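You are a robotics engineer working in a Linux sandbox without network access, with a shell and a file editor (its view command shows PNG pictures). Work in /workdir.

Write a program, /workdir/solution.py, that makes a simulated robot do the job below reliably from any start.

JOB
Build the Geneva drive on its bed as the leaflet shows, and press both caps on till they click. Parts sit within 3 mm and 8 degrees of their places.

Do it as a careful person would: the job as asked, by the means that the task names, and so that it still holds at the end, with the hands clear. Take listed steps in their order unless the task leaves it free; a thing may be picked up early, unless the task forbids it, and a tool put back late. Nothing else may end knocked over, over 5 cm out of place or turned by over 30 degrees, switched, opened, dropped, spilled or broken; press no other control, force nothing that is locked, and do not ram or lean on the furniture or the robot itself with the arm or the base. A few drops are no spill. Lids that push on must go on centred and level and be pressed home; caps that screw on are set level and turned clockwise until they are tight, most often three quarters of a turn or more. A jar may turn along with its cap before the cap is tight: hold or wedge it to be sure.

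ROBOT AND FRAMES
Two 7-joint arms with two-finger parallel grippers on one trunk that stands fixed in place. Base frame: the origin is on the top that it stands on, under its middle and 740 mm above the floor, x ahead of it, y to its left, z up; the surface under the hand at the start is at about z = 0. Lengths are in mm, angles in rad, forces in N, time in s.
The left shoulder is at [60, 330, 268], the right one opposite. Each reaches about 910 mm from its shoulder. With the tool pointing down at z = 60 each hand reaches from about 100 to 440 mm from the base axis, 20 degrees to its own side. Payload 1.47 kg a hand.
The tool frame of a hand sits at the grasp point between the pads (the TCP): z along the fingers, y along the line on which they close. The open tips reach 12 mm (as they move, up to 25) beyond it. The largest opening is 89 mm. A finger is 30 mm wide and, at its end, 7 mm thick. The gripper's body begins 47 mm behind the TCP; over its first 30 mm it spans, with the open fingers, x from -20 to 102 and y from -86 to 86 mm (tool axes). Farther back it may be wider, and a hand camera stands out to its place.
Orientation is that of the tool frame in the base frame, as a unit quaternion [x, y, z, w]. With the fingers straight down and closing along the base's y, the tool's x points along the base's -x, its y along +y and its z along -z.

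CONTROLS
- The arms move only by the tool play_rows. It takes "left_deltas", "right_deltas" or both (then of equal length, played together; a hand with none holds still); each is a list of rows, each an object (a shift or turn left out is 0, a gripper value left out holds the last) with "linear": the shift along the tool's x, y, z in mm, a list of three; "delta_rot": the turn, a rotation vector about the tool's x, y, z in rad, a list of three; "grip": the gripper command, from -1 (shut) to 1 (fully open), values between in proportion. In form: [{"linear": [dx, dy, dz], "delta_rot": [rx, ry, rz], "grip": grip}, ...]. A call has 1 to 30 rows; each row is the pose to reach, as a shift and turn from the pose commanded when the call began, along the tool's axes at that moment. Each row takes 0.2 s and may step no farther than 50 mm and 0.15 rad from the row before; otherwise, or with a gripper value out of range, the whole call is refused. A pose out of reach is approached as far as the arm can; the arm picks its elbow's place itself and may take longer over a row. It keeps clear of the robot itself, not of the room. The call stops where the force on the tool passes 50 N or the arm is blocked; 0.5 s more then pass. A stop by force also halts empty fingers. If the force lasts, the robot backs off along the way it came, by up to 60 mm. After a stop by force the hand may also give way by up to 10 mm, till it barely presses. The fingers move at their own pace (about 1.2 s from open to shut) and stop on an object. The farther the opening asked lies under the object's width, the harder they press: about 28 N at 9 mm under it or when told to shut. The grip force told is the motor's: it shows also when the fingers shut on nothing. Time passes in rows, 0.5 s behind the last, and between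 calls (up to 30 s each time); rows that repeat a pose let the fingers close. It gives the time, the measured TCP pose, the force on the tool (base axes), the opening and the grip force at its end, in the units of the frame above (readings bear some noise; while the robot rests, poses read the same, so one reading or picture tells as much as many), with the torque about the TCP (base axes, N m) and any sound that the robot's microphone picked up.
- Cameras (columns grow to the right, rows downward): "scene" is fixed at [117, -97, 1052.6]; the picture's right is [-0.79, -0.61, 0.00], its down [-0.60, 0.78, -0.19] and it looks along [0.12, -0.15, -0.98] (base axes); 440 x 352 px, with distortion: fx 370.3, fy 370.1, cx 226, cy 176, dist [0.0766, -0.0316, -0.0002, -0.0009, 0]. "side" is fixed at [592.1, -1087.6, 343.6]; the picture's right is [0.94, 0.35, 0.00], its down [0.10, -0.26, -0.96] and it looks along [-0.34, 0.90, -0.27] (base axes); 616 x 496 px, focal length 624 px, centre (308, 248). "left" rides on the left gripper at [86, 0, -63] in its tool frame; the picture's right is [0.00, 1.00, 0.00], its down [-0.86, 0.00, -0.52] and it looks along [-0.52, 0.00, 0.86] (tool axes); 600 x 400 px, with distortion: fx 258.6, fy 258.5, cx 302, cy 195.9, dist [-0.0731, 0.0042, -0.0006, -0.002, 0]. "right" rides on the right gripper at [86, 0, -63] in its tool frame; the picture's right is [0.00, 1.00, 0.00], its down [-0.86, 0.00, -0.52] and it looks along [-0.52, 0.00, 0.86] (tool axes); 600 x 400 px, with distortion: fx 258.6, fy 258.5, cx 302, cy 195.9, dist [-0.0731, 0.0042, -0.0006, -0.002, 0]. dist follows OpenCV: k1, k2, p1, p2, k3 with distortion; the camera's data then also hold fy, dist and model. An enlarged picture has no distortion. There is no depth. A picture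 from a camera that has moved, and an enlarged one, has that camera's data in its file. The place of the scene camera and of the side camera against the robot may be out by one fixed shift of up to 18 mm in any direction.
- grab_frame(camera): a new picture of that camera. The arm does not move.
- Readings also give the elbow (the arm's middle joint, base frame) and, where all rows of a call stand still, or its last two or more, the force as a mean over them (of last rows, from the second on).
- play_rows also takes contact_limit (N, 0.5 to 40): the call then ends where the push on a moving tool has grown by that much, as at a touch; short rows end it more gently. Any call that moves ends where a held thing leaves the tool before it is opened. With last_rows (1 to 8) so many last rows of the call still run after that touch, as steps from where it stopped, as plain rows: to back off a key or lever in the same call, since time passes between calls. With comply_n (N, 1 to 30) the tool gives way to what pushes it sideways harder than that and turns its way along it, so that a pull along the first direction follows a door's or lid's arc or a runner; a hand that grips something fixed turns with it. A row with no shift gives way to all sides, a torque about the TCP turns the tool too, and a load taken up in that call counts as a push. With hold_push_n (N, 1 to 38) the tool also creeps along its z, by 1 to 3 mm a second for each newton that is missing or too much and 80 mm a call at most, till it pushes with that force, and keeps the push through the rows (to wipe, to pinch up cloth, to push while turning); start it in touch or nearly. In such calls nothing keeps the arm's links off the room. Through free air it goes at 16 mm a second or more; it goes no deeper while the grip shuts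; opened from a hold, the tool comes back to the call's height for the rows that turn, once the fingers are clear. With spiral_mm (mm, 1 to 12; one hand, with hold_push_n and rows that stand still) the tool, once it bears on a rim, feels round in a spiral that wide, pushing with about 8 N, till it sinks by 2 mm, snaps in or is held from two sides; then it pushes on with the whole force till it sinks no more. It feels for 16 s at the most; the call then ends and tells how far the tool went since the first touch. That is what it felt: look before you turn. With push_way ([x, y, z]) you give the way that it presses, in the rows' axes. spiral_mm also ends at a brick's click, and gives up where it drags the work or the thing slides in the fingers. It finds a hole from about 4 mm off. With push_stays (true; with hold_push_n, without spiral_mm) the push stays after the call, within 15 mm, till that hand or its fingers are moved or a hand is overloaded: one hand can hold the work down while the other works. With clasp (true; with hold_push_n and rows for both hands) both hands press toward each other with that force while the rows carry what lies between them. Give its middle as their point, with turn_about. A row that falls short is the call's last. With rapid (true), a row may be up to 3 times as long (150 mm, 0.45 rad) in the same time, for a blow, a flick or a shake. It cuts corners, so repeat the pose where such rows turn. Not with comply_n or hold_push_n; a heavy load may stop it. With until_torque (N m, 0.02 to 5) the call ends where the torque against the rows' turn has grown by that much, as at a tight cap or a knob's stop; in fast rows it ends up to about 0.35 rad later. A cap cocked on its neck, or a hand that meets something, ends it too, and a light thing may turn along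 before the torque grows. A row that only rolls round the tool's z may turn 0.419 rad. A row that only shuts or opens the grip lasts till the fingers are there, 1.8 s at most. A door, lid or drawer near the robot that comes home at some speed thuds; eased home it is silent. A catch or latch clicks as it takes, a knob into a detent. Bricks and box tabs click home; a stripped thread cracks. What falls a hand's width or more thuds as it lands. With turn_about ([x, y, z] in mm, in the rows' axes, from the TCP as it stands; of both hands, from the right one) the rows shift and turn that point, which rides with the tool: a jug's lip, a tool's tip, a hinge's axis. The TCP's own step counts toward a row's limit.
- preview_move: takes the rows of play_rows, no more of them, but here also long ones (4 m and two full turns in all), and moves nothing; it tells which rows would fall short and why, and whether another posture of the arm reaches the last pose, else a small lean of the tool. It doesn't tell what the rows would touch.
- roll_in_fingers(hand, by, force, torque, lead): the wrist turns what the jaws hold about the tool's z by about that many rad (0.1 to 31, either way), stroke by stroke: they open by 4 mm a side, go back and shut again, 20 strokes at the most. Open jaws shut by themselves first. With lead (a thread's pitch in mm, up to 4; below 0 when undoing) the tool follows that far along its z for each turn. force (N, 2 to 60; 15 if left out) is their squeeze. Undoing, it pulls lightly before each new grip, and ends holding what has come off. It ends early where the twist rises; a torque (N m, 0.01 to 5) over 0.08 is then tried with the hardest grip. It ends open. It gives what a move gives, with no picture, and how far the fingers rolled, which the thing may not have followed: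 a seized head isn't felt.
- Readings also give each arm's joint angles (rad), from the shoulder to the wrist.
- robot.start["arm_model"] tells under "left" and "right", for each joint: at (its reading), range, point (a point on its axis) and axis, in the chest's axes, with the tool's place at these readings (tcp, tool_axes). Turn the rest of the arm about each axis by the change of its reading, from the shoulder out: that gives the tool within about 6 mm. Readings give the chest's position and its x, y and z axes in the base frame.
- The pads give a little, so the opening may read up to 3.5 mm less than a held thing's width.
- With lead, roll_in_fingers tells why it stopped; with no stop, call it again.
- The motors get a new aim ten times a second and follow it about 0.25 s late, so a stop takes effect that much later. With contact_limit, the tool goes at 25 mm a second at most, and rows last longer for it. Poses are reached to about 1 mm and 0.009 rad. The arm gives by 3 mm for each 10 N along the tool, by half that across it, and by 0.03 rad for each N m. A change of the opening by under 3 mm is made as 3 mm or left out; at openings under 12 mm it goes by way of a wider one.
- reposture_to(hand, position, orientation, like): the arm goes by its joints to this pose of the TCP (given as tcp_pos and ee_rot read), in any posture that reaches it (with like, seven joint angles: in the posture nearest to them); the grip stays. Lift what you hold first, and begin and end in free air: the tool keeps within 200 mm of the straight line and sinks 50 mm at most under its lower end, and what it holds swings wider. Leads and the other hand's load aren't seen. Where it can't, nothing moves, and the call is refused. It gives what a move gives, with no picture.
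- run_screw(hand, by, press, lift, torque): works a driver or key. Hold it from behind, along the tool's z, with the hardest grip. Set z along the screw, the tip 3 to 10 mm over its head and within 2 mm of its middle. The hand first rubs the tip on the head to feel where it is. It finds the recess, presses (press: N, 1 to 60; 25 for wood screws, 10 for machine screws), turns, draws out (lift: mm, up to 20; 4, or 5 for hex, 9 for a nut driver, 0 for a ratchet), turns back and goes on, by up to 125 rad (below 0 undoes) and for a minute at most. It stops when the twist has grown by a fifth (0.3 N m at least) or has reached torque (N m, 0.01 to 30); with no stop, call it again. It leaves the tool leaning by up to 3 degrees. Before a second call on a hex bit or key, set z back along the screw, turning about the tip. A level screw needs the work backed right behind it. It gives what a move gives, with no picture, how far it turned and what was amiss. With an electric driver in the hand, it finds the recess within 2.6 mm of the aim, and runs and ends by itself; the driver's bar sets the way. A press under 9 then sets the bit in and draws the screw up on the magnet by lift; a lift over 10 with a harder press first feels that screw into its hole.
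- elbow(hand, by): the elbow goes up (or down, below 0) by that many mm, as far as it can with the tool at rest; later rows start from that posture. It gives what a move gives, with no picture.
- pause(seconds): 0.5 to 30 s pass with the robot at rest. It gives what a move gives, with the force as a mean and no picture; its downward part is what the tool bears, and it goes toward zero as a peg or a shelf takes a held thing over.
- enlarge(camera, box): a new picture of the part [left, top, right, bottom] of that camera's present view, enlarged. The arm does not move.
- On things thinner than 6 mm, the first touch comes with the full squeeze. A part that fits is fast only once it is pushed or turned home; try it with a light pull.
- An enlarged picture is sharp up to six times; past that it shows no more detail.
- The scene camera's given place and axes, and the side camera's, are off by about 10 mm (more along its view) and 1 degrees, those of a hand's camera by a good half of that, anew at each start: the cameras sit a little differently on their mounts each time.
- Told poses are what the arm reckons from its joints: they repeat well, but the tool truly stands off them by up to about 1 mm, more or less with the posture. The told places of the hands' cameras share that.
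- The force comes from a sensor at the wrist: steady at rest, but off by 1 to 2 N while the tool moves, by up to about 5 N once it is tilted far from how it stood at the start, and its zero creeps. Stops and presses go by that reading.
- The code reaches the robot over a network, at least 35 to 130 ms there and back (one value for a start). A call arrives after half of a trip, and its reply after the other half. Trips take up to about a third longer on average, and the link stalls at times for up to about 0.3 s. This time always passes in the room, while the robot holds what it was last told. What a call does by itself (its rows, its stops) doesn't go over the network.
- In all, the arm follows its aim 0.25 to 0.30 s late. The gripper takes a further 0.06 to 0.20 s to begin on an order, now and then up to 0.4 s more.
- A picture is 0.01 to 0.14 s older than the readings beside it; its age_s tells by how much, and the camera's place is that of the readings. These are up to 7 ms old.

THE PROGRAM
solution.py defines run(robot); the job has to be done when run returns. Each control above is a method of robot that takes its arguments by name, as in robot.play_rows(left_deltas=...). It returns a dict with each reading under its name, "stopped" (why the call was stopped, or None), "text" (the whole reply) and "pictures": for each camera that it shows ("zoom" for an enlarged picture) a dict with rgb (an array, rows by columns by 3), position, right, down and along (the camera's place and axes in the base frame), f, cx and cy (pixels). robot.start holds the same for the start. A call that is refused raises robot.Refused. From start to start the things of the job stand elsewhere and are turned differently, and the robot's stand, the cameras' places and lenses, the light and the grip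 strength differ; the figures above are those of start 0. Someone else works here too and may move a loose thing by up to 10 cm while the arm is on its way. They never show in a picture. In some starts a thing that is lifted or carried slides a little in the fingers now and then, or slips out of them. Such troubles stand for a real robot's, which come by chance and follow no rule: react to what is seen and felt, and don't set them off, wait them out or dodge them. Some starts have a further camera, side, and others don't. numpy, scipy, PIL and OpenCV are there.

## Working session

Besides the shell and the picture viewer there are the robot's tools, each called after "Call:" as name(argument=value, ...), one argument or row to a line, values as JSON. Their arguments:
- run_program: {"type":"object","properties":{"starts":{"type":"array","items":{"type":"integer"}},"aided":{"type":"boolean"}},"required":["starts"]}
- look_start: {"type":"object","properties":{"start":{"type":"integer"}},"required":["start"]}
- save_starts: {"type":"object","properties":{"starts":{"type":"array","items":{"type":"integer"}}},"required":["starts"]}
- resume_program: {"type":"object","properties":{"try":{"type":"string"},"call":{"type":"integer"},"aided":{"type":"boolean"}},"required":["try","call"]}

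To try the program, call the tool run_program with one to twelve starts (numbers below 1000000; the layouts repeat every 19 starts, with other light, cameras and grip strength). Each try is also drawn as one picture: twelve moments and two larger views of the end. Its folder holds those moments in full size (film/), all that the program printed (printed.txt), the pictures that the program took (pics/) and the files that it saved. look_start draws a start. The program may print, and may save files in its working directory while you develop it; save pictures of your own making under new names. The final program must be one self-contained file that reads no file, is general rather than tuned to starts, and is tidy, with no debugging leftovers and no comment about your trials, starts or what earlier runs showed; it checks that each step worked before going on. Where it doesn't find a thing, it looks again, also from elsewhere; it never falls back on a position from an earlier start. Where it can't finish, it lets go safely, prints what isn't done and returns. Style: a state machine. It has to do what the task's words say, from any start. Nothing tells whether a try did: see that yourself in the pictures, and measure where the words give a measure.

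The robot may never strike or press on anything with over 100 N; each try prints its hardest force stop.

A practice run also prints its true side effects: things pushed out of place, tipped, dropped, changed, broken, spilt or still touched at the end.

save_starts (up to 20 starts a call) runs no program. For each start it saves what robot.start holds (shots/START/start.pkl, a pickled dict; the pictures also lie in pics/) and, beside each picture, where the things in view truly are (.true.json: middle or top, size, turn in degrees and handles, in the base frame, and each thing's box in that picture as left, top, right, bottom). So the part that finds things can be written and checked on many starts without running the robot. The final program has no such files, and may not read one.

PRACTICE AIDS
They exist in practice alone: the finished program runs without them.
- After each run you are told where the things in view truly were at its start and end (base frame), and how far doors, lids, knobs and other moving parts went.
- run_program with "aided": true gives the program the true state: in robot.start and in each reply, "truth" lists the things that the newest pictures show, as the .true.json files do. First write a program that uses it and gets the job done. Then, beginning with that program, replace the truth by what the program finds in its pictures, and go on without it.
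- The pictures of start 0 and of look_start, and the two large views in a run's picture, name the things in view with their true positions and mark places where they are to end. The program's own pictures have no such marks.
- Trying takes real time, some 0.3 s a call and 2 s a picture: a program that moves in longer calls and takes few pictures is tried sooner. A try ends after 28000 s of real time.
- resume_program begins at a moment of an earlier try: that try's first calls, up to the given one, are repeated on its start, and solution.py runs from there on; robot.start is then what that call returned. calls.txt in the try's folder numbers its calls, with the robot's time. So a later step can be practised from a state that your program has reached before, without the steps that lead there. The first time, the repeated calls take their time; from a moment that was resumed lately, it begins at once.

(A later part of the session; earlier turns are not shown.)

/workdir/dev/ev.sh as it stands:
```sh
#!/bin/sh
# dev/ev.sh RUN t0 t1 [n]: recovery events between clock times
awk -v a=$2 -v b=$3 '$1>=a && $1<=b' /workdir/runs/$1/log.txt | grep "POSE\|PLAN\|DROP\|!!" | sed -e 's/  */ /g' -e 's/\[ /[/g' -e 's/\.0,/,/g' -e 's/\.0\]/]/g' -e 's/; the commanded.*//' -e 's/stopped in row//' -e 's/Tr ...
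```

```bash
cd /workdir; cat dev/wrap.py; cat dev/l.sh; cat dev/sum.sh; cat dev/fits.py; cat dev/reg.py
```

```text
# ======== dev wrapper
import pickle, time, traceback
np.set_printoptions(precision=1, suppress=True, linewidth=250)
LOG = open("log.txt", "w"); SHOTS = []; CTX = dict(clock=0, call=0, truth=None, state="", B=None, n=0)
_print = print
def print(*a, **k):
    if k or not str(a[0])[:5].isupper(): _print(*a, **k)
def log(*a): print(f"{CTX['clock']:6.1f} #{CTX['call']}", *a, file=LOG, flush=True)
NM = {'bed':'drive bed','star wheel':'star wheel','crank wheel':'crank wheel','dial':'index dial','handle':'crank handle','pointer':'dial pointer','tall collar':'tall collar','short collar':'short collar','cap':'post cap','roller':'pin roller'}
KNOWN = ("clock", "text", "pictures", "stopped", "truth", "chest position", "chest axes")
T0 = time.time()
def guard():
    if CTX["clock"] > 3000 or CTX["call"] > 2500 or time.process_time() > 1500: log("GUARD"); raise SystemError("dev guard")
def rel():
    B = CTX["B"]; p = B.bench.held
    if not p or CTX["state"] not in ("insert", "release", "align"): return ""
    pose = B.arm.tool_pose(CTX["r"]) @ p.local; d = pose[:3, 3] - p.home[:3, 3]
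    return f"rel {d @ pointing_down(yaw_of(B.arm.pose)) * (1, 1, -1)} {np.degrees(rotvec(pose @ inv(B.goal())))}"
class Spy:
    def __init__(s, r): s._r = r; s.start = r.start; s.Refused = r.Refused
    def __getattr__(s, name):
        f = getattr(s._r, name)
        def call(**k):
            r = f(**k); guard(); CTX["call"] += 1; CTX["r"] = r; CTX["clock"] = r.get("clock", CTX["clock"])
            if r.get("truth"): CTX["truth"] = r["truth"]
            if name == "enlarge": return r
            if name == "preview_move":
                if "fall short" in r["text"]: log("   PREV", r["text"][r["text"].find("("):][:150])
                return r
            h = k.get("hand") or ("left" if "left_deltas" in k else "right" if "right_deltas" in k else CTX["B"].arm.side)
            rows = k.get(h + "_deltas", [])
            extra = {a: b for a, b in r.items() if a not in KNOWN and not a.startswith(("left_", "right_")) and "allow a turn" not in a}
            opts = {a: b for a, b in k.items() if "deltas" not in a and a not in ("hand", "position", "orientation", "like", "push_way")}
            g = lambda key: np.array(r.get(h + key, []))
            log("  ", name[:4], h[0], len(rows), np.array(rows[-1]["linear"]) if rows else "", opts or "", "p", g("_tcp_pos"), "F", g("_mean force") if h + "_mean force" in r else g("_ft_force"), "T", g("_ft_torque") * 100, "o", g("_opening"), f"q {g('_joint angles')[:6]}" if abs(g("_joint angles")[[2, 4]]).max() > 0.6 else "", (r.get("stopped") or "").replace("; the commanded pose is now the measured one", "").replace("the force on the tool changed by as much as was asked", "LIMIT"), {a: b for a, b in extra.items() if "stopped" not in a} or "", rel())
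            return r
        return call
def truth_err(kind, pose):
    T = [t for t in CTX["truth"] or [] if t["name"] == NM.get(kind.name)]
    if not T: return ""
    m = apply(pose, kind.shape.middle); t = min(T, key=lambda t: norm(m - t["centre"]))
    dy = np.degrees(wrap(yaw_of(pose) - np.radians(t["yaw"]) - np.pi * (kind in (CRANK_KIND, HANDLE_KIND)), kind.period)) if kind.period else 0
    return f"err {m - t['centre']} {dy:.1f} tilt {t['tilt']}"
def keep(view, kind, pose, p, sc, others, a, k):
    CTX["n"] += 1
    im = np.ascontiguousarray(np.clip(view.rgb, 0, 255).astype(np.uint8)[:, :, ::-1]); raw = cv2.imencode(".png", im)[1]
    for q in view.edges(kind.shape, p, 6, others)[1]: cv2.circle(im, tuple(np.round(q * 16).astype(int)), 14, (0, 255, 0), -1, cv2.LINE_AA, 4)
    cv2.putText(im, f"{CTX['n']} {CTX['state']} {kind.name} {sc:.2f}", (5, 22), 0, 0.75, (255, 255, 0), 2); cv2.imwrite(f"fit{CTX['n']:03d}.jpg", im)
    B = CTX["B"]
    pickle.dump(dict(raw=raw, cam=view.pose, f=view.f, centre=view.centre, kind=kind.name, start=pose, pose=p, args=a, kw=k, state=CTX["state"], truth=CTX["truth"], tool=B.arm.pose if B.arm else None, opening=B.arm.opening if B.arm else None,
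                     others=[(next((n for n, v in globals().items() if v is s and n.isupper()), "FINGERS"), at) for s, at in others]), open(f"fit{CTX['n']:03d}.pkl", "wb"))
_match = match
def match(view, kind, pose, others, *a, **k):
    t = time.process_time(); sc, p = _match(view, kind, pose, others, *a, **k)
    log(f"  fit{CTX['n'] + 1} {kind.name} {sc:.2f} moved", apply(p, kind.shape.middle) - apply(pose, kind.shape.middle), np.degrees(rotvec(p @ inv(pose))), truth_err(kind, p), f"{time.process_time() - t:.1f}s")
    keep(view, kind, pose, p, sc, others, a, k)
    return sc, p
_find_pose = find_pose
def tr(kind): return [(q["centre"], q["tilt"]) for q in CTX["truth"] or [] if q["name"] == NM[kind.name]]
def pack(view): return dict(raw=cv2.imencode(".jpg", np.ascontiguousarray(np.clip(view.rgb, 0, 255).astype(np.uint8)[:, :, ::-1]), [cv2.IMWRITE_JPEG_QUALITY, 98])[1], cam=view.pose, f=view.f, centre=view.centre)
def named(others): return [(next((n for n, v in globals().items() if v is s and n.isupper()), "FINGERS"), at) for s, at in others]
def find_pose(looks, kind, near, reach):
    place = apply(near, kind.shape.middle); t = time.process_time(); sc, p = _find_pose(looks, kind, near, reach)
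    for view, others in looks: keep(view, kind, flat(*place - kind.shape.middle), p, sc, others, (reach,), {})
    pickle.dump(dict(last=CTX["n"], count=len(looks), place=place, reach=reach, kind=kind.name, truth=CTX["truth"]), open(f"exam{CTX['n']:03d}.pkl", "wb"))
    log(f"  POSE{CTX['n']} {kind.name} {sc:.2f}", "at", apply(p, kind.shape.middle), f"tilt {np.degrees(np.arccos(p[2, 2].clip(-1, 1))):.0f}", "true", tr(kind), f"{time.process_time() - t:.1f}s")
    return sc, p
_leads = leads
def leads(bench, view, part):
    r = _leads(bench, view, part); log(f"  LEADS{CTX['n']}", part.kind.name, "last", part.last_place[:2].round(), " ".join(f"{s:.2f}{p[:2].round()}" for s, p in r), "true", tr(part.kind))
    pickle.dump(dict(**pack(view), truth=CTX["truth"], part=bench.parts.index(part), last=part.last_place, state=snapshot(bench)), open(f"wide{CTX['n']:03d}.pkl", "wb"))
    return r
def snapshot(bench):
    return dict(things=[(t.pose if t.known else None, t.doubt, t.fitted, t.handled, t.strayed, t.missed_at) for t in (bench.bed, bench.block, bench.leaflet, *bench.parts)], arms=[(a.pose, a.joints, a.opening) for a in bench.arms])
_plan = Planner.plan
def plan(self):
    t = time.process_time(); r = _plan(self)
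    if r is None or not r.final:
        log("  PLAN", None if r is None else f"stage pick tilt {np.degrees(np.arccos(-(self.part.pose @ r.grasp)[2, 2].clip(-1, 1))):.0f} end tilt {np.degrees(np.arccos(-(r.goal @ r.grasp)[2, 2].clip(-1, 1))):.0f} part {np.degrees(np.arccos(r.goal[2, 2].clip(-1, 1))):.0f}", f"{time.process_time() - t:.1f}s")
        pickle.dump(dict(part=self.bench.parts.index(self.part), state=snapshot(self.bench)), open(f"plan{CTX['call']:04d}.pkl", "wb"))
    return r
Planner.plan = plan
DROPS = 0
if DROPS:
    MOST_STEPS = 900
    _carry = Builder.carry; DONE = set()
    def carry(self):
        part, arm = self.part, self.arm
        rng = np.random.default_rng([int(abs(self.bench.bed.pose[0, 3]) * 100), self.bench.parts.index(part)])
        if part in DONE or rng.random() > DROPS * (2 if part.kind in (POINTER_KIND, CAP_KIND, HANDLE_KIND) else 0.7): return _carry(self)
        DONE.add(part)
        goal = self.tool_for(self.goal(), self.bench.cruise + 10 - part.home[2, 3])
        way = next(self.bench.room(arm).routes(goal, arm.opening, part), [])
        share = rng.choice([0, rng.random()])
        arm.play(way[:int(len(way) * share)])
        big = part.kind in (STAR_KIND, CRANK_KIND, DIAL_KIND)
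        tilt = rng.uniform(0, 0.3 if big else 0.8); a = rng.uniform(0, TAU)
        to = nudged(arm.pose, np.r_[0, 0, 10, tilt * np.cos(a), tilt * np.sin(a), 0], part.middle)
        if self.bench.room(arm).gap(to, arm.opening + 10, part) > 3 and self.bench.room(arm).reaches(to): arm.move(to)
        arm.grip(arm.opening + 14); log("  DROP", part.kind.name, f"{share:.2f} {tilt:.2f}", part.middle)
        raise Trouble("dropped for a test")
    Builder.carry = carry
_fit_mount = fit_mount
def fit_mount(*a):
    r = _fit_mount(*a); log("  mount", r[0][:3, 3], np.degrees(rotvec(r[0])), "misfit", r[2], truth_err(BED_KIND, r[1])); return r
_take_stock = take_stock
def take_stock(bench, view, wanted, doubt):
    before = snapshot(bench); old = {t: t.local for t in wanted}; _take_stock(bench, view, wanted, doubt); wanted = [t for t in wanted if t.local is None or t.local is not old[t]]; CTX["n"] += 1; cv2.imwrite(f"fit{CTX['n']:03d}.jpg", np.clip(view.rgb, 0, 255).astype(np.uint8)[:, :, ::-1])
    pickle.dump(dict(**pack(view), truth=CTX["truth"], doubt=doubt, wanted=len(old), state=before), open(f"stock{CTX['n']:03d}.pkl", "wb"))
    log(f"  stock{CTX['n']}", "; ".join(t.kind.name + " " + (truth_err(t.kind, t.pose)[4:].replace(" tilt 0", "") or str(t.middle) if t.known else "MISSING " + str([(q["centre"], q["tilt"]) for q in CTX["truth"] or [] if q["name"] == NM[t.kind.name]])) for t in wanted))
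def traced(name):
    f = getattr(Builder, name)
    def g(self):
        CTX["state"] = name; CTX["B"] = self
        extra = ""
        if name == "approach": extra = f"{self.plan.arm.side} pick {self.plan.arm.linkage.polar(self.part.pose @ self.plan.grasp)[[1, 3, 5]] * (1, 57.3, 57.3)} place {self.plan.arm.linkage.polar(self.plan.goal @ self.plan.grasp)[[1, 3]] * (1, 57.3)}"
        log(name.upper(), self.part.kind.name if self.part else "", extra)
        try: return f(self)
        except Exception as e: log("!!", type(e).__name__, e); raise
    setattr(Builder, name, g)
for s in State:
    traced(s.name.lower())
_run = run
def run(robot):
    CTX["truth"] = robot.start.get("truth"); _run(Spy(robot)); log("END", time.process_time())
#!/bin/sh
# dev/l.sh RUN FROM TO : compact log between clock times
awk -v a=$2 -v b=$3 '$1>=a && $1<=b' /workdir/runs/$1*/log.txt | sed -e 's/  */ /g' -e 's/\[ /[/g' -e "s/'//g" -e 's/contact_limit/lim/' -e 's/stopped in row/stop/' -e 's/(\(left\|right\) hand)//' -e 's/ [0-9.]*s$//' -e 's/ T \[[^]]*\]//' | cut -c1-${4:-200}
#!/bin/sh
# dev/sum.sh RUN : events of all starts of a run
cd /workdir; for d in runs/$1_*; do echo "== ${d##*start} $(tail -1 $d/printed.txt | cut -c1-50)"; dev/ev.sh ${d#runs/} 0 9000 ${2:-14} | sed 's/(\(left\|right\) hand): the held thing left the tool/SLIP/'; done
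from util import *
import sol, glob
KINDS = {k.name: k for ks in SEARCH_ORDER for k in ks}
def load(f):
    d = pickle.load(open(f, 'rb')); rgb = cv2.imdecode(d['raw'], 1)[:, :, ::-1]
    d['view'] = sol.View(rgb, d['cam'], d['f'], d['centre']); d['K'] = KINDS[d['kind']]
    d['screens'] = [(fingers_shape(round(d['opening'])) if n == 'FINGERS' else getattr(sol, n), at) for n, at in d['others']]
    return d
# regression of match over stored fits: python3 dev/reg.py 'glob' [kinds,comma] [states]
from fits import *
import sys, multiprocessing as mp, collections
from pl import NM
cv2.setNumThreads(1)
def one(f):
    d=pickle.load(open(f,'rb'))
    if d['state'] in('examine','calibrate','survey') or (KS and d['kind'] not in KS) or (not KS and d['kind']=='bed'): return
    d=load(f); K=d['K']; T=[t for t in d['truth'] if t['name']==NM[K.name]]
    if not T: return
    t=min(T,key=lambda t:norm(apply(d['pose'],K.shape.middle)-t['centre']))
    if norm(apply(d['pose'],K.shape.middle)-t['centre'])>8 or t['tilt']>20: good=False
    else: good=True
    sc,p=sol.match(d['view'],K,d['start'],d['screens'],*d['args'],**d['kw'])
    return f,K.name,d['state'],good,sc,apply(p,K.shape.middle)-t['centre'],apply(d['pose'],K.shape.middle)-t['centre']
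KS=sys.argv[2].split(',') if len(sys.argv)>2 else None
if __name__=='__main__':
    R=[r for r in mp.Pool(2).map(one,sorted(glob.glob(f'runs/{sys.argv[1]}/fit*.pkl')),8) if r]
    pickle.dump(R,open('v/reg.pkl','wb'))
    G=collections.defaultdict(list)
    for r in R: G[r[1],r[3]].append(r)
    for (k,good),rs in sorted(G.items()):
        s=np.array([r[4] for r in rs]); e=np.array([r[5] for r in rs]); o=np.array([r[6] for r in rs])
        if good: print(f'{k:13s} n {len(rs):3d} score min {s.min():.2f} p5 {np.percentile(s,5):.2f} med {np.median(s):.2f} | xy rms {np.sqrt((e[:,:2]**2).sum(1).mean()):.2f} ({np.sqrt((o[:,:2]**2).sum(1).mean()):.2f}) max {norm(e[:,:2],axis=1).max():.1f} ({norm(o[:,:2],axis=1).max():.1f}) | z rms {e[:,2].std():.2f} ({o[:,2].std():.2f}) max {abs(e[:,2]).max():.1f} ({abs(o[:,2]).max():.1f})', min(rs,key=lambda r:r[4])[0][5:-4], min(rs,key=lambda r:r[4])[2])
        else: print(f'{k:13s} WRONG n {len(rs)} score max {s.max():.2f} med {np.median(s):.2f}')
```

```bash
cd /workdir; grep -n "^ *[0-9.]* #[0-9]* [A-Z!]" runs/036_start147/log.txt | awk '{print $1,$2,$3,$4,$5,$6,$7,$8,$9,$10}' | sed -n '60,140p' | cut -c1-100
```

```text
302: 355.2 #283 APPROACH dial right pick [453.2 -43.6 0.
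308: 365.0 #289 GRASP dial     
315: 376.0 #296 CARRY dial     
317: 377.6 #298 !! Trouble stopped in row 4 (right
318: 377.6 #298 RECOVER dial     
322: 383.4 #301 RELOCATE dial     
326: 385.4 #307 CHOOSE dial     
327: 385.4 #307 EXAMINE dial     
335: 400.8 #319 CHOOSE dial     
336: 400.8 #319 APPROACH dial right pick [421.1 -17.9 0.
339: 413.7 #322 GRASP dial     
346: 424.5 #329 CARRY dial     
353: 429.9 #337 ALIGN dial     
359: 434.5 #343 INSERT dial     
363: 441.1 #346 RELEASE dial     
366: 444.0 #348 CHECK dial     
371: 445.7 #352 CHOOSE dial     
372: 445.7 #352 APPROACH pointer right pick [414.1 49.4 0.
376: 451.8 #356 CHOOSE pointer     
377: 451.8 #356 APPROACH pointer right pick [406.1 48.7 -0.
380: 454.1 #359 GRASP pointer     
387: 464.8 #366 CARRY pointer     
394: 474.0 #374 ALIGN pointer     
399: 479.0 #379 INSERT pointer     
447: 531.2 #426 !! Trouble it stops 6.9 mm short
448: 531.2 #426 RECOVER pointer     
451: 537.4 #428 CARRY pointer     
457: 541.4 #434 ALIGN pointer     
462: 546.6 #439 INSERT pointer     
467: 554.3 #443 RELEASE pointer     
470: 557.7 #445 CHECK pointer     
474: 559.8 #448 CHOOSE pointer     
475: 559.8 #448 APPROACH cap right pick [258. 5. 0.]
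481: 567.6 #454 GRASP cap     
488: 578.2 #461 CARRY cap     
494: 584.6 #468 ALIGN cap     
499: 587.7 #473 INSERT cap     
540: 629.0 #513 !! Trouble it doesn't go on 
541: 629.0 #513 RECOVER cap     
544: 633.5 #515 CARRY cap     
549: 635.9 #520 ALIGN cap     
554: 639.1 #525 INSERT cap     
573: 657.1 #543 RELEASE cap     
576: 659.9 #545 PRESS cap     
584: 671.5 #552 CHOOSE cap     
585: 671.5 #552 APPROACH cap right pick [432.1 0.8 0.
588: 674.2 #555 GRASP cap     
595: 685.0 #562 CARRY cap     
600: 689.2 #567 ALIGN cap     
605: 692.4 #572 INSERT cap     
610: 698.7 #576 RELEASE cap     
613: 701.5 #578 PRESS cap     
622: 714.8 #586 CHOOSE cap     
623: 714.8 #586 INSPECT      
629: 716.4 #592 !! Trouble it is not seen in
630: 716.4 #592 RECOVER pointer     
632: 719.8 #593 RELOCATE pointer     
633: 719.8 #593 CHOOSE pointer     
634: 719.8 #593 EXAMINE pointer     
645: 736.5 #608 CHOOSE pointer     
646: 736.5 #608 APPROACH pointer right pick [224.8 -71.7 33.6]
650: 761.2 #612 GRASP pointer     
657: 772.8 #619 CARRY pointer     
663: 778.1 #625 ALIGN pointer     
668: 783.0 #630 INSERT pointer     
672: 790.1 #633 RELEASE pointer     
675: 793.5 #635 CHECK pointer     
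679: 795.6 #638 CHOOSE pointer     
680: 795.6 #638 INSPECT      
688: 801.0 #646 FINISH pointer     
693: 811.2 #651 END 82.871638604     
```

```bash
cd /workdir; cat src/40_bench.py
```

```text
# ------------------------------------------------------------------ what is known of the bench

# How far a thing's x, y, z and its turns about these may be off when it is looked at.
RESTING = (4, 4, 0.03, 0.0003, 0.0003, 0.1)
TUMBLED = (4, 4, 6, 0.2, 0.2, 0.2)
SETTLED = (1, 1, 1, 0.02, 0.02, 0.02)
FREE = (10, 10, 10, 0.04, 0.04, 0.06)
IN_HAND = (0.7, 0.7, 2, 0.04, 0.04, 0.02)
ON_POST = (1, 1, 0.03, 0.0003, 0.0003, 0.05)
SLIDING = (0.7, 0.7, 2, 0.005, 0.005, 0.05)

LOW = 23.0      # how high a part is carried where the bench is bare


class Thing:
    """A thing with its pose on what carries it: the bench (None), another thing, or an arm."""

    def __init__(self, kind, base=None, seat=None, depth=0.0):
        self.kind, self.shape = kind, kind.shape
        self.base, self.seat, self.depth = base, seat, depth    # where it belongs, and how far it slides on
        self.carrier, self.local, self.doubt = None, None, 0.0
        self.fitted = self.handled = self.strayed = False       # a strayed part may lie any way up
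        self.last_place, self.missed_at, self.searches = None, [], 0

    @property
    def known(self):
        return self.local is not None

    @property
    def pose(self):
        return self.local if self.carrier is None else self.carrier.pose @ self.local

    @property
    def middle(self):
        return apply(self.pose, self.shape.middle)

    @property
    def home(self):
        return self.base.pose @ self.seat

    @property
    def nominal(self):
        """Its home if what it sits on is turned just as the leaflet shows."""
        return self.base.nominal @ self.seat if self.base else self.pose

    @property
    def height(self):
        """How far it stands above its home."""
        return self.pose[2, 3] - self.home[2, 3]

    @property
    def threaded(self):
        """Whether it is on its post, pin or hexagon, or in its socket."""
        return norm(self.pose[:2, 3] - self.home[:2, 3]) < 4.5 and self.height < self.depth - 1 and self.pose[2, 2] > 0.99

    @property
    def askew(self):
        """How far it is turned from the way the leaflet shows."""
        return wrap(yaw_of(self.pose) - yaw_of(self.nominal), self.kind.period) if self.kind.period else 0.0

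    @property
    def may_be_mistaken(self):
        """Whether it looks like another kind from afar, and hasn't been seen from near."""
        return self.kind in LOOKALIKES and not self.handled and (self.doubt > 0 or not self.known)

    @property
    def slack(self):
        return SLIDING if self.threaded else RESTING

    def put(self, pose, carrier=None, doubt=0.0):
        self.carrier, self.doubt = carrier, doubt
        self.local = pose if carrier is None else inv(carrier.pose) @ pose

    def forget(self):
        self.last_place = self.last_place if self.strayed else self.middle
        self.carrier, self.local, self.fitted, self.strayed = None, None, False, True

    def misses(self, place):
        """How often it was looked for in vain at a place."""
        return sum(norm((place - other)[:2]) < 22 for other in self.missed_at)

    def balls(self, margin):
        return np.c_[apply(self.pose, self.shape.cloud), np.full(len(self.shape.cloud), margin)]


class Bench:
    """The bed, the parts in the leaflet's order, and what else is in the arms' way."""

    def __init__(self, arms):
        self.arms = arms
        self.ground = [arm.linkage.shoulder[:2] for arm in arms]    # places that are known to be on the bench
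        self.bed, self.block, self.leaflet = Thing(BED_KIND), Thing(BLOCK_KIND), Thing(LEAFLET_KIND)
        crank = Thing(CRANK_KIND, self.bed, flat(CRANK_POST, 0, 23), 53)
        star = Thing(STAR_KIND, self.bed, flat(STAR_POST, 0, 32), 44)
        self.parts = [Thing(SHORT_KIND, self.bed, flat(CRANK_POST, 0, 15), 61),
                      Thing(TALL_KIND, self.bed, flat(STAR_POST, 0, 15), 61),
                      crank, Thing(ROLLER_KIND, crank, flat(-35, 0, 8), 12), star,
                      Thing(HANDLE_KIND, crank, flat(0, 0, 33), 10), Thing(DIAL_KIND, star, flat(0, 0, 24), 10),
                      Thing(POINTER_KIND, self.bed, flat(SOCKET, 0, 15), 15),
                      Thing(CAP_KIND, self.bed, flat(CRANK_POST, 0, 66.5), 9.5),
                      Thing(CAP_KIND, self.bed, flat(STAR_POST, 0, 66.5), 9.5)]

    def things(self, but=()):
        """The things whose places are known and that no hand holds."""
        return [thing for thing in (self.bed, self.block, *self.parts)
                if thing.known and thing is not self.held and thing not in but]

    @property
    def cruise(self):
        """The height above which nothing stands on the bench but the leaflet."""
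        return max([76] + [apply(thing.pose, thing.shape.corners)[:, 2].max() for thing in self.things()]) + 12

    @property
    def held(self):
        return next((part for part in self.parts if isinstance(part.carrier, Arm)), None)

    @property
    def main_arm(self):
        return min(self.arms, key=lambda arm: norm(arm.linkage.shoulder - self.bed.middle))

    def way_up(self, part, grasp, low=False):
        """The tool's poses from its grasp on a part to where the part is above everything or, if low, just free."""
        upward = part.depth + 3 if part.threaded or part.kind is POINTER_KIND else 3
        rise = max((0 if low else self.cruise) - part.shape.lowest(part.pose), LOW, upward + 14)
        return [part.pose @ grasp] + ascent(part.pose @ grasp, rise, upward)

    def within_bounds(self, place):
        """Whether a place is neither behind the robot nor behind the leaflet."""
        x, y, _ = apply(inv(self.leaflet.pose), place) if self.leaflet.known else (0, -1, 0)
        return place[0] > -90 and y < (130 if abs(x) > 225 else 0)

    def landing(self, place, eye):
        """Where the line from an eye to a place first meets a thing; else the place itself."""
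        ray, offsets = unit(eye - place), np.vstack([thing.balls(0)[:, :3] for thing in self.things()]) - place
        along = offsets @ ray
        return place + ray * along[norm(offsets - np.outer(along, ray), axis=1) < 9].max(initial=0)

    def other(self, arm):
        return self.arms[1 - self.arms.index(arm)]

    def fixtures(self, arm):
        """Balls round what is tall: the mast, the other arm and the leaflet."""
        balls = [MAST, self.other(arm).balls(STOWED)]
        if self.leaflet.known:
            face = apply(LEAFLET_LEAN, [(x, y, -6) for x in np.linspace(-205, 205, 22) for y in np.linspace(10, 300, 16)])
            rear = [(x, y, z) for x in np.linspace(-190, 190, 7) for y in range(170, 600, 70) for z in (50, 130, 210)]
            balls += [np.c_[apply(self.leaflet.pose, face), np.full(len(face), 14 + self.leaflet.doubt)],
                      np.c_[apply(self.leaflet.pose, rear), np.full(len(rear), 50 + self.leaflet.doubt)]]
        return np.vstack(balls)

    def room(self, arm, touching=(), without=(), leeway=0.0):
        """The space round an arm; it may come right up to the bed's things and to those in touching."""
        exact = [thing for thing in self.things() if thing.fitted or thing in touching or thing is self.bed and not thing.doubt]
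        things = [thing.balls(0 if thing in exact else 2.5 - leeway + thing.doubt / 2) for thing in self.things(without)]
        return Room(arm, self.other(arm), self.fixtures(arm) - (0, 0, 0, 2 * leeway), things, 12 - 3 * leeway)

    def free_places(self, part):
        """Poses for a part on bare patches well inside the bench, in easy reach of the arm that is nearest to the bed."""
        arm = self.main_arm
        places = np.vstack([arc(*arm.linkage.shoulder[:2], radius, -2, 2, 40 / radius) for radius in range(300, 600, 40)])
        ground = cv2.convexHull(np.float32(self.ground))
        inside = np.array([cv2.pointPolygonTest(ground, tuple(place), True) for place in places])
        solid = self.room(arm, without=[part]).solid
        solid = solid[solid[:, 2] < 250]
        clear = (cdist(places, solid[:, :2]) - solid[:, 3]).min(1) - part.shape.radius
        merit, away = np.minimum(clear, 90) + 0.5 * np.minimum(inside, 100), norm(places - part.middle[:2], axis=1)
        usable = np.flatnonzero((clear > 25) & (inside > -30))
        best = {k for weight in (0.3, 0.03) for k in usable[np.argsort((weight * away - merit)[usable])[:5]]}
        return [flat(*places[k], 0, yaw) for k in best for yaw in np.arange(8) * TAU / 8]


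class Room:
    """Tells which poses an arm can take without touching anything."""

    def __init__(self, arm, other, fixtures, things, spare):
        self.arm, self.linkage, self.spare = arm, arm.linkage, spare
        self.solid = np.vstack([fixtures, arm.linkage.column, *things])
        self.tall = np.vstack([fixtures, *(balls[balls[:, 2] > 30][::7] for balls in things)])
        # The robot keeps a hand well away from the other arm and from its own arm's foot.
        self.guarded = np.vstack([self.solid, other.balls(STOWED) + (0, 0, 0, 70), arm.linkage.column + (0, 0, 0, 8),
                                  (*arm.linkage.shoulder[:2], 55, 82)])

    def gap(self, tool, opening, held=None):
        """The least distance from the hand, and what it holds, to anything else."""
        bodies = [(hand_shape(round(opening)), tool, self.guarded)] + ([(held.shape, tool @ held.local, self.solid)] if held else [])
        return min(min(gap_to_boxes(shape, pose, balls), shape.lowest(pose)) for shape, pose, balls in bodies)

    def reaches(self, tool):
        """Whether the arm gets there, and its links stay clear."""
        if any(norm(pose[:3, 3] - tool[:3, 3]) < 20 and norm(rotvec(inv(pose) @ tool)) < 0.15 for pose in self.arm.barred):
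            return False
        joints = self.linkage.posture(tool)
        if joints is None:
            return False
        links = self.linkage.balls(joints)
        return gap_between(links, self.tall) >= 5 and (links[:, 2] - links[:, 3]).min() >= 35

    def reaches_easily(self, tool):
        """Whether it does so with some reach to spare, both inward and outward."""
        outward = unit((tool[:3, 3] - self.linkage.shoulder) * (1, 1, 0))
        return all(self.reaches(shifted(tool, shift * outward)) for shift in (0, self.spare, -self.spare / 3))

    def bend(self, tool):
        """How far the wrist is bent at a pose in reach; a straight one moves jerkily and may turn over."""
        return abs(self.linkage.posture(tool)[5])

    def rate(self, tool, opening, above):
        """How good a pose is to come down to from the one above; None if it won't do."""
        wrist = abs(self.linkage.polar(tool)[3])
        if wrist > 2.7 or self.gap(tool, opening) < 0.5 or not (self.reaches_easily(tool) and self.reaches_easily(above)):
            return None
        gap = min(self.gap(tool + share * (above - tool), opening) for share in (0.1, 0.3, 0.6, 1))
        return min(gap, 9) - 0.6 * wrist ** 2 - 25 * max(0.5 - self.bend(tool), 0) if gap > 0.5 else None

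    def routes(self, goal, opening, held=None):
        """Lists of poses that lead clear of everything from the arm's place to the goal; with a load, the lowest first."""
        here = self.arm.pose
        ends = [(pose[:3, 3], self.gap(pose, opening, held) - 0.5, self.reaches(pose)) for pose in (here, goal)]

        def passable(pose):
            near = [end for end in ends if norm(pose[:3, 3] - end[0]) < 100]
            return (self.gap(pose, opening, held) >= min([8] + [end[1] for end in near])
                    and (self.reaches(pose) or not all(end[2] for end in near)))

        ways = detours(self.arm.polar(), self.linkage.polar(goal))
        for stations in sorted(ways, key=lambda way: way[0][2]) if held else ways:
            poses = self.arm.swing(*stations)
            if all(map(passable, poses[2::4])) and all(map(passable, poses)):
                yield poses


def detours(start, end):
    """Lists of polar stations that lead to the end: the direct way first, then higher, nearer in, or at random."""
    low, chance = max(start[2], end[2]), np.random.default_rng(0)
    ways = [[np.r_[at[0], min(at[1], farthest), height, at[3:]] for at in (start, end)]
            for height in [low, low + 50, low + 100] + [z for z in (250, 340, 420) if z > low + 120]
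            for farthest in [1000] + [limit for limit in (560, 440, 320) if limit < max(start[1], end[1])]]
    yield from ([first, last, end] for first, last in ways)
    for first, last in ways * 20:
        between = first + (last - first) * np.sort(chance.uniform(-0.2, 1.2, (2, 7)), axis=0).clip(0, 1)
        between[:, :2] = np.maximum(chance.normal(between[:, :2], (0.15, 50)), (-np.inf, 100))
        yield from ([first, *between, last, end], [*between, end])


# ------------------------------------------------------------------ choosing a grasp

TILTS = ((0,), (0.2, -0.2), (0.37, -0.37), (0.55, -0.5), (0.72, -0.58), (0.9,))
PICKS = (-0.5, -0.3, -0.13, 0, 0.3, 0.6, 0.9)       # the tool's tilts for taking a part that lies over
STEEPEST = (-0.55, 1.1)                             # and the most that it tilts to stand it up


def grasp_pose(grip, yaw, tilt):
    """The tool in a part's frame, with the fingers' lowest corner just above the grip's low end."""
    side = -1 if tilt < 0 else 1
    lead = min(15 * np.cos(tilt), max(3.5, 0.15 * (grip.high - grip.low) / max(abs(np.tan(tilt)), 1e-6)))
    corner = np.array([grip.x - side * lead * np.cos(yaw), -side * lead * np.sin(yaw), grip.low + 1.5])
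    axes = pointing_down(yaw, tilt)
    return frame(corner - axes @ (-15 * side, 0, tip_reach(grip.width)), axes)


def ascent(tool, rise, upward=3.0):
    """Poses that raise the tool by rise: straight up at first, then back along the fingers."""
    low = shifted(tool, (0, 0, min(upward, rise)))
    return straight(tool, low, 6) + straight(low, shifted(low, tool[:3, 2] * max(rise - upward, 0) / tool[2, 2]), 16)


def twins(kind, pose):
    """All the poses in which a part looks as it does in the given one."""
    return [pose @ flat(yaw=yaw) for yaw in np.arange(0, TAU - 0.01, kind.period or TAU / 24)]


def nearest_twin(kind, pose, other):
    """Of the poses in which a part looks as it does in the given one, the nearest to the other."""
    turn = yaw_of(inv(pose) @ other)
    return pose @ flat(yaw=turn - (wrap(turn, kind.period) if kind.period else 0))


def stance_for(part, rotation, grasp, opening):
    """A held part's pose, turned so, as low over the origin as it and the hand can go."""
    pose = part.shape.standing(rotation)
    return shifted(pose, (0, 0, max(1 - hand_shape(round(opening)).lowest(pose @ grasp), 0)))


def lying_ways(part, play):
    """Grasps on a part that lies over, with stances to leave it in, as (merit, grip, grasp, stance).

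    Best is to stand it up; next, to turn it part of the way; last, to take it as it lies to where there is more room.
    """
    kind, floor = part.kind, part.shape.lowest(part.pose)
    holds = [(grip, flip[:3, :3]) for grip in kind.grips for flip in kind.flips] + [(grip, spin((TAU / 4, 0, 0))) for grip in kind.pinches]
    for (grip, base, yaw), pick in product([(*hold, yaw) for hold in holds for yaw in hold[0].yaws], PICKS):
        ahead, aside, up = part.pose[2, :3] @ base @ spin((0, 0, yaw))
        tilt = wrap(np.arctan2(-ahead, up) - 0.3) + 0.3 + pick
        axes, end = base @ pointing_down(yaw, tilt), np.clip(tilt, *STEEPEST)
        short = abs(tilt - end)
        aims = [(60, part.pose[:3, :3]), (3 * short + (10 + 20 * short) * (short > kind.steady), pointing_down(yaw, end) @ axes.T)]
        for along, deep in product((-11, -8, -4, 0, 4, 8, 11), (2.5, 3.5, 5, 7)) if abs(aside) < 0.72 else ():
            grasp = frame(grip.middle - axes @ (along, 0, tip_reach(grip.width) - deep), axes)
            if fingers_shape(grip.width).lowest(part.pose @ grasp) > floor + 1.2:
                for cost, rotation in aims[:1 + (grip in kind.grips)]:
                    stance = stance_for(part, rotation, grasp, grip.width + play)
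                    if part.shape.lowest(stance) < 2.5:
                        yield round(min(15 - abs(along), 1.5 * deep, 7) - 10 * abs(aside) - cost), grip, grasp, stance


@dataclass
class Plan:
    """An arm, its grasp in the part's frame, and the pose in which the part is to be left."""

    arm: Arm
    grip: Grip
    grasp: np.ndarray
    opening: float
    goal: np.ndarray
    final: bool = False     # else the part is only set down where it can be taken anew


def best_goal(room, start, goals, grasp, opening, cruise):
    """The best of the goals to take a part to from its start, as (merit, goal), or None."""
    rated = [(room.rate(goal @ grasp, opening, shifted(goal @ grasp, (0, 0, cruise - goal[2, 3]))), goal) for goal in goals]
    return max(((merit - 0.02 * norm((goal - start)[:3, 3]) - 0.5 * norm(rotvec(goal @ inv(start))), goal)
                for merit, goal in rated if merit is not None), key=itemgetter(0), default=None)


class Planner:
    """Finds a way for one of the arms, the first if it can, to move a part; a tight plan keeps less clearance."""

    def __init__(self, bench, part, arms, tight=False):
        self.bench, self.part = bench, part
        self.play = 5.0 if tight else 11.0      # how much wider than the part the jaws open
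        self.rooms = [(bench.room(arm, [part], leeway=3.0 * tight), bench.room(arm, without=[part])) for arm in arms]

    def best(self, choice, ways):
        """The best plan for an arm among some (grip, grasp, goals), or None."""
        (here, there), part = self.rooms[choice], self.part
        picks = [(here.rate(part.pose @ grasp, grip.width + self.play, self.bench.way_up(part, grasp)[-1]), grip, grasp, goals)
                 for grip, grasp, goals in ways if (part.pose @ grasp)[2, 2] < -0.5]
        plans = []
        for merit, grip, grasp, goals in sorted((pick for pick in picks if pick[0] is not None), key=lambda pick: -pick[0]):
            end = best_goal(there, part.pose, goals, grasp, grip.width + self.play, self.bench.cruise)
            if end:
                plans.append((merit + end[0], Plan(here.arm, grip, grasp, grip.width + self.play, end[1])))
            if len(plans) * len(goals) >= 16:
                break
        return max(plans, key=itemgetter(0))[1] if plans else None

    def to(self, goals):
        """Plans to take the part to one of the goals, the least tilted first."""
        for level, choice in sorted(np.ndindex(len(TILTS), len(self.rooms)), key=lambda pair: pair[0] + 1.5 * pair[1]):
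            for grip in self.part.kind.grips:
                yield self.best(choice, [(grip, grasp_pose(grip, yaw, tilt), goals) for tilt in TILTS[level] for yaw in grip.yaws])

    def upright(self, places):
        """Plans to take a part that lies over to one of the places, and stand it up there if that can be done."""
        ways = sorted(lying_ways(self.part, self.play), key=lambda way: -way[0])
        for _, group in groupby(ways, key=itemgetter(0)):
            group = [(grip, grasp, [place @ stance for place in places]) for _, grip, grasp, stance in group]
            for choice in range(len(self.rooms)):
                yield self.best(choice, group)

    def plan(self):
        """Straight to the part's home if that can be done, else to a better place on the bench."""
        part = self.part
        for plan in filter(None, self.to(twins(part.kind, part.nominal if part.threaded else part.home))):
            return replace(plan, final=True)
        places = [] if part.threaded else self.bench.free_places(part)
        return next(filter(None, self.to(places) if part.pose[2, 2] > 0.75 else self.upright(places)), None)
```

```bash
cd /workdir; dev/l.sh 036_start147 565 612 230
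```

```text
 565.3 #451 play r 8 [-33.7 -62.3 26. ] p [257.4 -163.6 136.4] F [-0.1 0.4 0.4] o 88.8 
 566.3 #452 elbo r 0 {by: 200} p [257.7 -164. 135.8] F [-0.1 0.5 0.2] o 88.8 {right hand out of reach, approached as far as the arm can: row 1} 
 567.6 #453 repo r 0 p [257.5 -163.9 135.7] F [0. 0.4 -0.2] o 88.8 
 567.6 #454 fit122 cap 0.73 moved [3. -2.2 -0. ] [-0. 0. -2.8] err [-0.4 -0.3 -0.5] 0.0 tilt 0
 567.6 #454 GRASP cap 
 569.1 #455 play r 1 [0.5 3.9 -0.3] p [260.9 -166.4 135.6] F [-0.2 0.8 0. ] o 31.6 
 574.2 #457 play r 8 [0.6 -0.2 107.9] {lim: 5} p [261.4 -165.6 28.3] F [-0.1 0.9 0.5] o 31.6 
 574.2 #458 fit123 cap 0.88 moved [0.6 -0.3 0. ] [-0. -0. -0.1] err [0.2 -0.6 -0.5] 0.0 tilt 0
 575.3 #459 play r 1 [-0.8 0.5 0.6] p [260.7 -167.5 28. ] F [-0.1 0.7 0.5] o 31.6 
 576.9 #460 play r 2 [0. 0. 0.] p [261.4 -167.1 28.1] F [-0.1 0.7 0.3] o 19.6 
 578.2 #461 play r 3 [0. -0. -23.] p [261.1 -167.3 51. ] F [-0.2 0.5 0.4] o 19.6 
 578.2 #461 CARRY cap 
 579.3 #463 play r 2 [0. 42.8 -0.2] p [291. -197.5 50.9] F [-0.1 0.8 0.2] o 19.6 
 581.4 #464 play r 7 [0. 0. -85.6] p [290.3 -197.9 136.5] F [-0.1 0.6 0.1] o 19.6 
 584.6 #466 play r 12 [-54.1 219.9 -9.9] p [353.7 -415.3 145.6] F [-0.1 0.7 0.3] o 20.0 
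 584.6 #467 fit124 cap 0.88 moved [-0.5 -0.1 3.4] [0.4 0.3 0.2] err [-0.5 -0.5 0.4] 0.0 tilt 0
 584.6 #468 fit125 bed 0.67 moved [-0.2 -0.1 0. ] [0. 0. 0.1] err [0.2 -0.3 1.5] 0.4 tilt 0
 584.6 #468 ALIGN cap 
 585.9 #469 play r 1 [0.4 -0.8 12.6] p [354.7 -415. 133.3] F [0.1 0.8 0.1] o 20.0 rel [0. -0. 41.9] [-0. -0. -0.]
 587.7 #471 play r 2 [-0.5 0.1 24.4] {lim: 5} p [354.6 -414.2 109. ] F [0.1 0.6 0.3] o 20.0 rel [-0.6 -0.5 17.6] [-0. -0. 0.1]
 587.7 #472 fit126 cap 0.84 moved [-0. -0.4 -0.2] [-0.2 0.1 0.2] err [-0.6 0.1 -0.4] 0.0 tilt 1
 587.7 #473 fit127 bed 0.66 moved [0.1 -0.1 0. ] [-0. 0. -0.1] err [0.3 -0.5 1.5] 0.3 tilt 0
 587.7 #473 INSERT cap 
 589.2 #474 play r 2 [0.4 0.4 4.9] {lim: 5} p [355.2 -415.3 104.5] F [0. 0.6 0.2] o 20.0 rel [0.7 0.1 12.9] [-0.2 0.1 0.3]
 591.9 #475 play r 10 [-0.2 0. 9.2] {comply_n: 1, lim: 15} p [354.3 -414.6 98.1] F [-2.4 1.5 8.3] o 20.0 rel [-0.4 0.2 6.5] [-0.2 0.1 0.3]
 593.1 #476 play r 3 [0.2 -0. -9. ] p [353.9 -414.3 103.6] F [0.2 0.8 0.1] o 20.0 rel [-0.9 0.3 12. ] [-0.2 0.1 0.3]
 593.1 #477 fit128 cap 0.88 moved [0.1 -0.2 0. ] [0.1 0.1 0. ] err [-0.2 -0.2 0.2] 0.0 tilt 1
 593.1 #478 fit129 bed 0.66 moved [0.2 -0.2 0. ] [0. 0. -0.] err [-0.6 -0.7 1.5] 0.3 tilt 0
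 594.5 #479 play r 1 [1. -0.2 -0.5] {lim: 5} p [354.3 -415.6 104.7] F [0.1 0.5 0. ] o 20.0 rel [0. 0.6 13.1] [0.6 -0.1 -0.3]
 597.1 #480 play r 10 [-0.1 0.1 9.3] {comply_n: 1, lim: 15} p [354.7 -415.2 98.7] F [-4.5 2.2 10.5] o 20.0 rel [-0.1 0.1 7.1] [0.6 0.1 -0.2]
 598.4 #481 play r 3 [0.1 -0.1 -8.4] p [354.2 -414.8 103.5] F [-0.2 0.4 0.3] o 20.0 rel [-0.6 0.1 11.9] [0.6 -0.1 -0.1]
 598.4 #482 fit130 cap 0.89 moved [0.2 0. 0. ] [0.1 0.1 1. ] err [-0.6 -0.5 0.2] 0.0 tilt 1
 598.4 #483 fit131 bed 0.67 moved [-0.1 0.1 0. ] [0. 0. 0.] err [-0.7 -0.6 1.5] 0.4 tilt 0
 599.7 #484 play r 1 [2.2 -0.2 -0.5] {lim: 5} p [356.1 -416.8 103.6] F [-0.1 0.7 0.3] o 20.0 rel [2.7 0.3 12.1] [-0.2 -0.2 0. ]
 602.3 #485 play r 9 [-0.2 0.1 8.2] {comply_n: 1, lim: 15} p [354.7 -415.5 98.8] F [-3.7 3.5 9.2] o 20.0 rel [0.5 0.6 7.3] [-0.1 0.6 0.1]
 603.5 #486 play r 3 [0.1 0. -8.2] p [354.5 -416.3 104. ] F [0. 0.6 0.1] o 20.0 rel [1. 1.3 12.5] [-0.2 0.5 0. ]
 603.5 #487 fit132 cap 0.88 moved [0.2 0.2 0.3] [0.2 0. 0.8] err [-0.2 -1. -0. ] 0.0 tilt 0
 603.5 #488 fit133 bed 0.68 moved [-0. 0. 0.] [0. 0. -0.] err [-0.7 -0.6 1.5] 0.4 tilt 0
 605.1 #489 play r 2 [-3.2 -0.7 0.2] {lim: 5} p [353. -413. 103.9] F [0.2 0.4 0.1] o 20.0 rel [-2.3 -0.5 12.7] [0.2 0.1 -0.2]
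 607.5 #490 play r 9 [-0.2 0. 8.6] {comply_n: 1, lim: 15} p [354.1 -414. 98.2] F [-2.5 -1. 7.4] o 20.0 rel [-0.7 -0.6 7. ] [0.1 -0.1 -0.2]
 608.7 #491 play r 3 [0.2 -0.1 -8.5] p [353.3 -413.2 103.5] F [0.3 0.7 -0.1] o 20.0 rel [-2. -0.6 12.3] [0.3 0. -0.2]
 608.7 #492 fit134 cap 0.87 moved [-0.3 -0.3 0.1] [-0.3 0.1 -1.8] err [0.4 -1.2 0.6] 0.0 tilt 1
 608.7 #493 fit135 bed 0.66 moved [0.2 -0.1 0. ] [0. 0. 0.] err [-0.5 -0.7 1.5] 0.4 tilt 0
 610.3 #494 play r 2 [2.2 2.1 -0. ] {lim: 5} p [352.9 -416.4 103.4] F [0.2 0.8 0. ] o 20.0 rel [-0.1 2.4 12.3] [-0. 0.1 -0.1]
```

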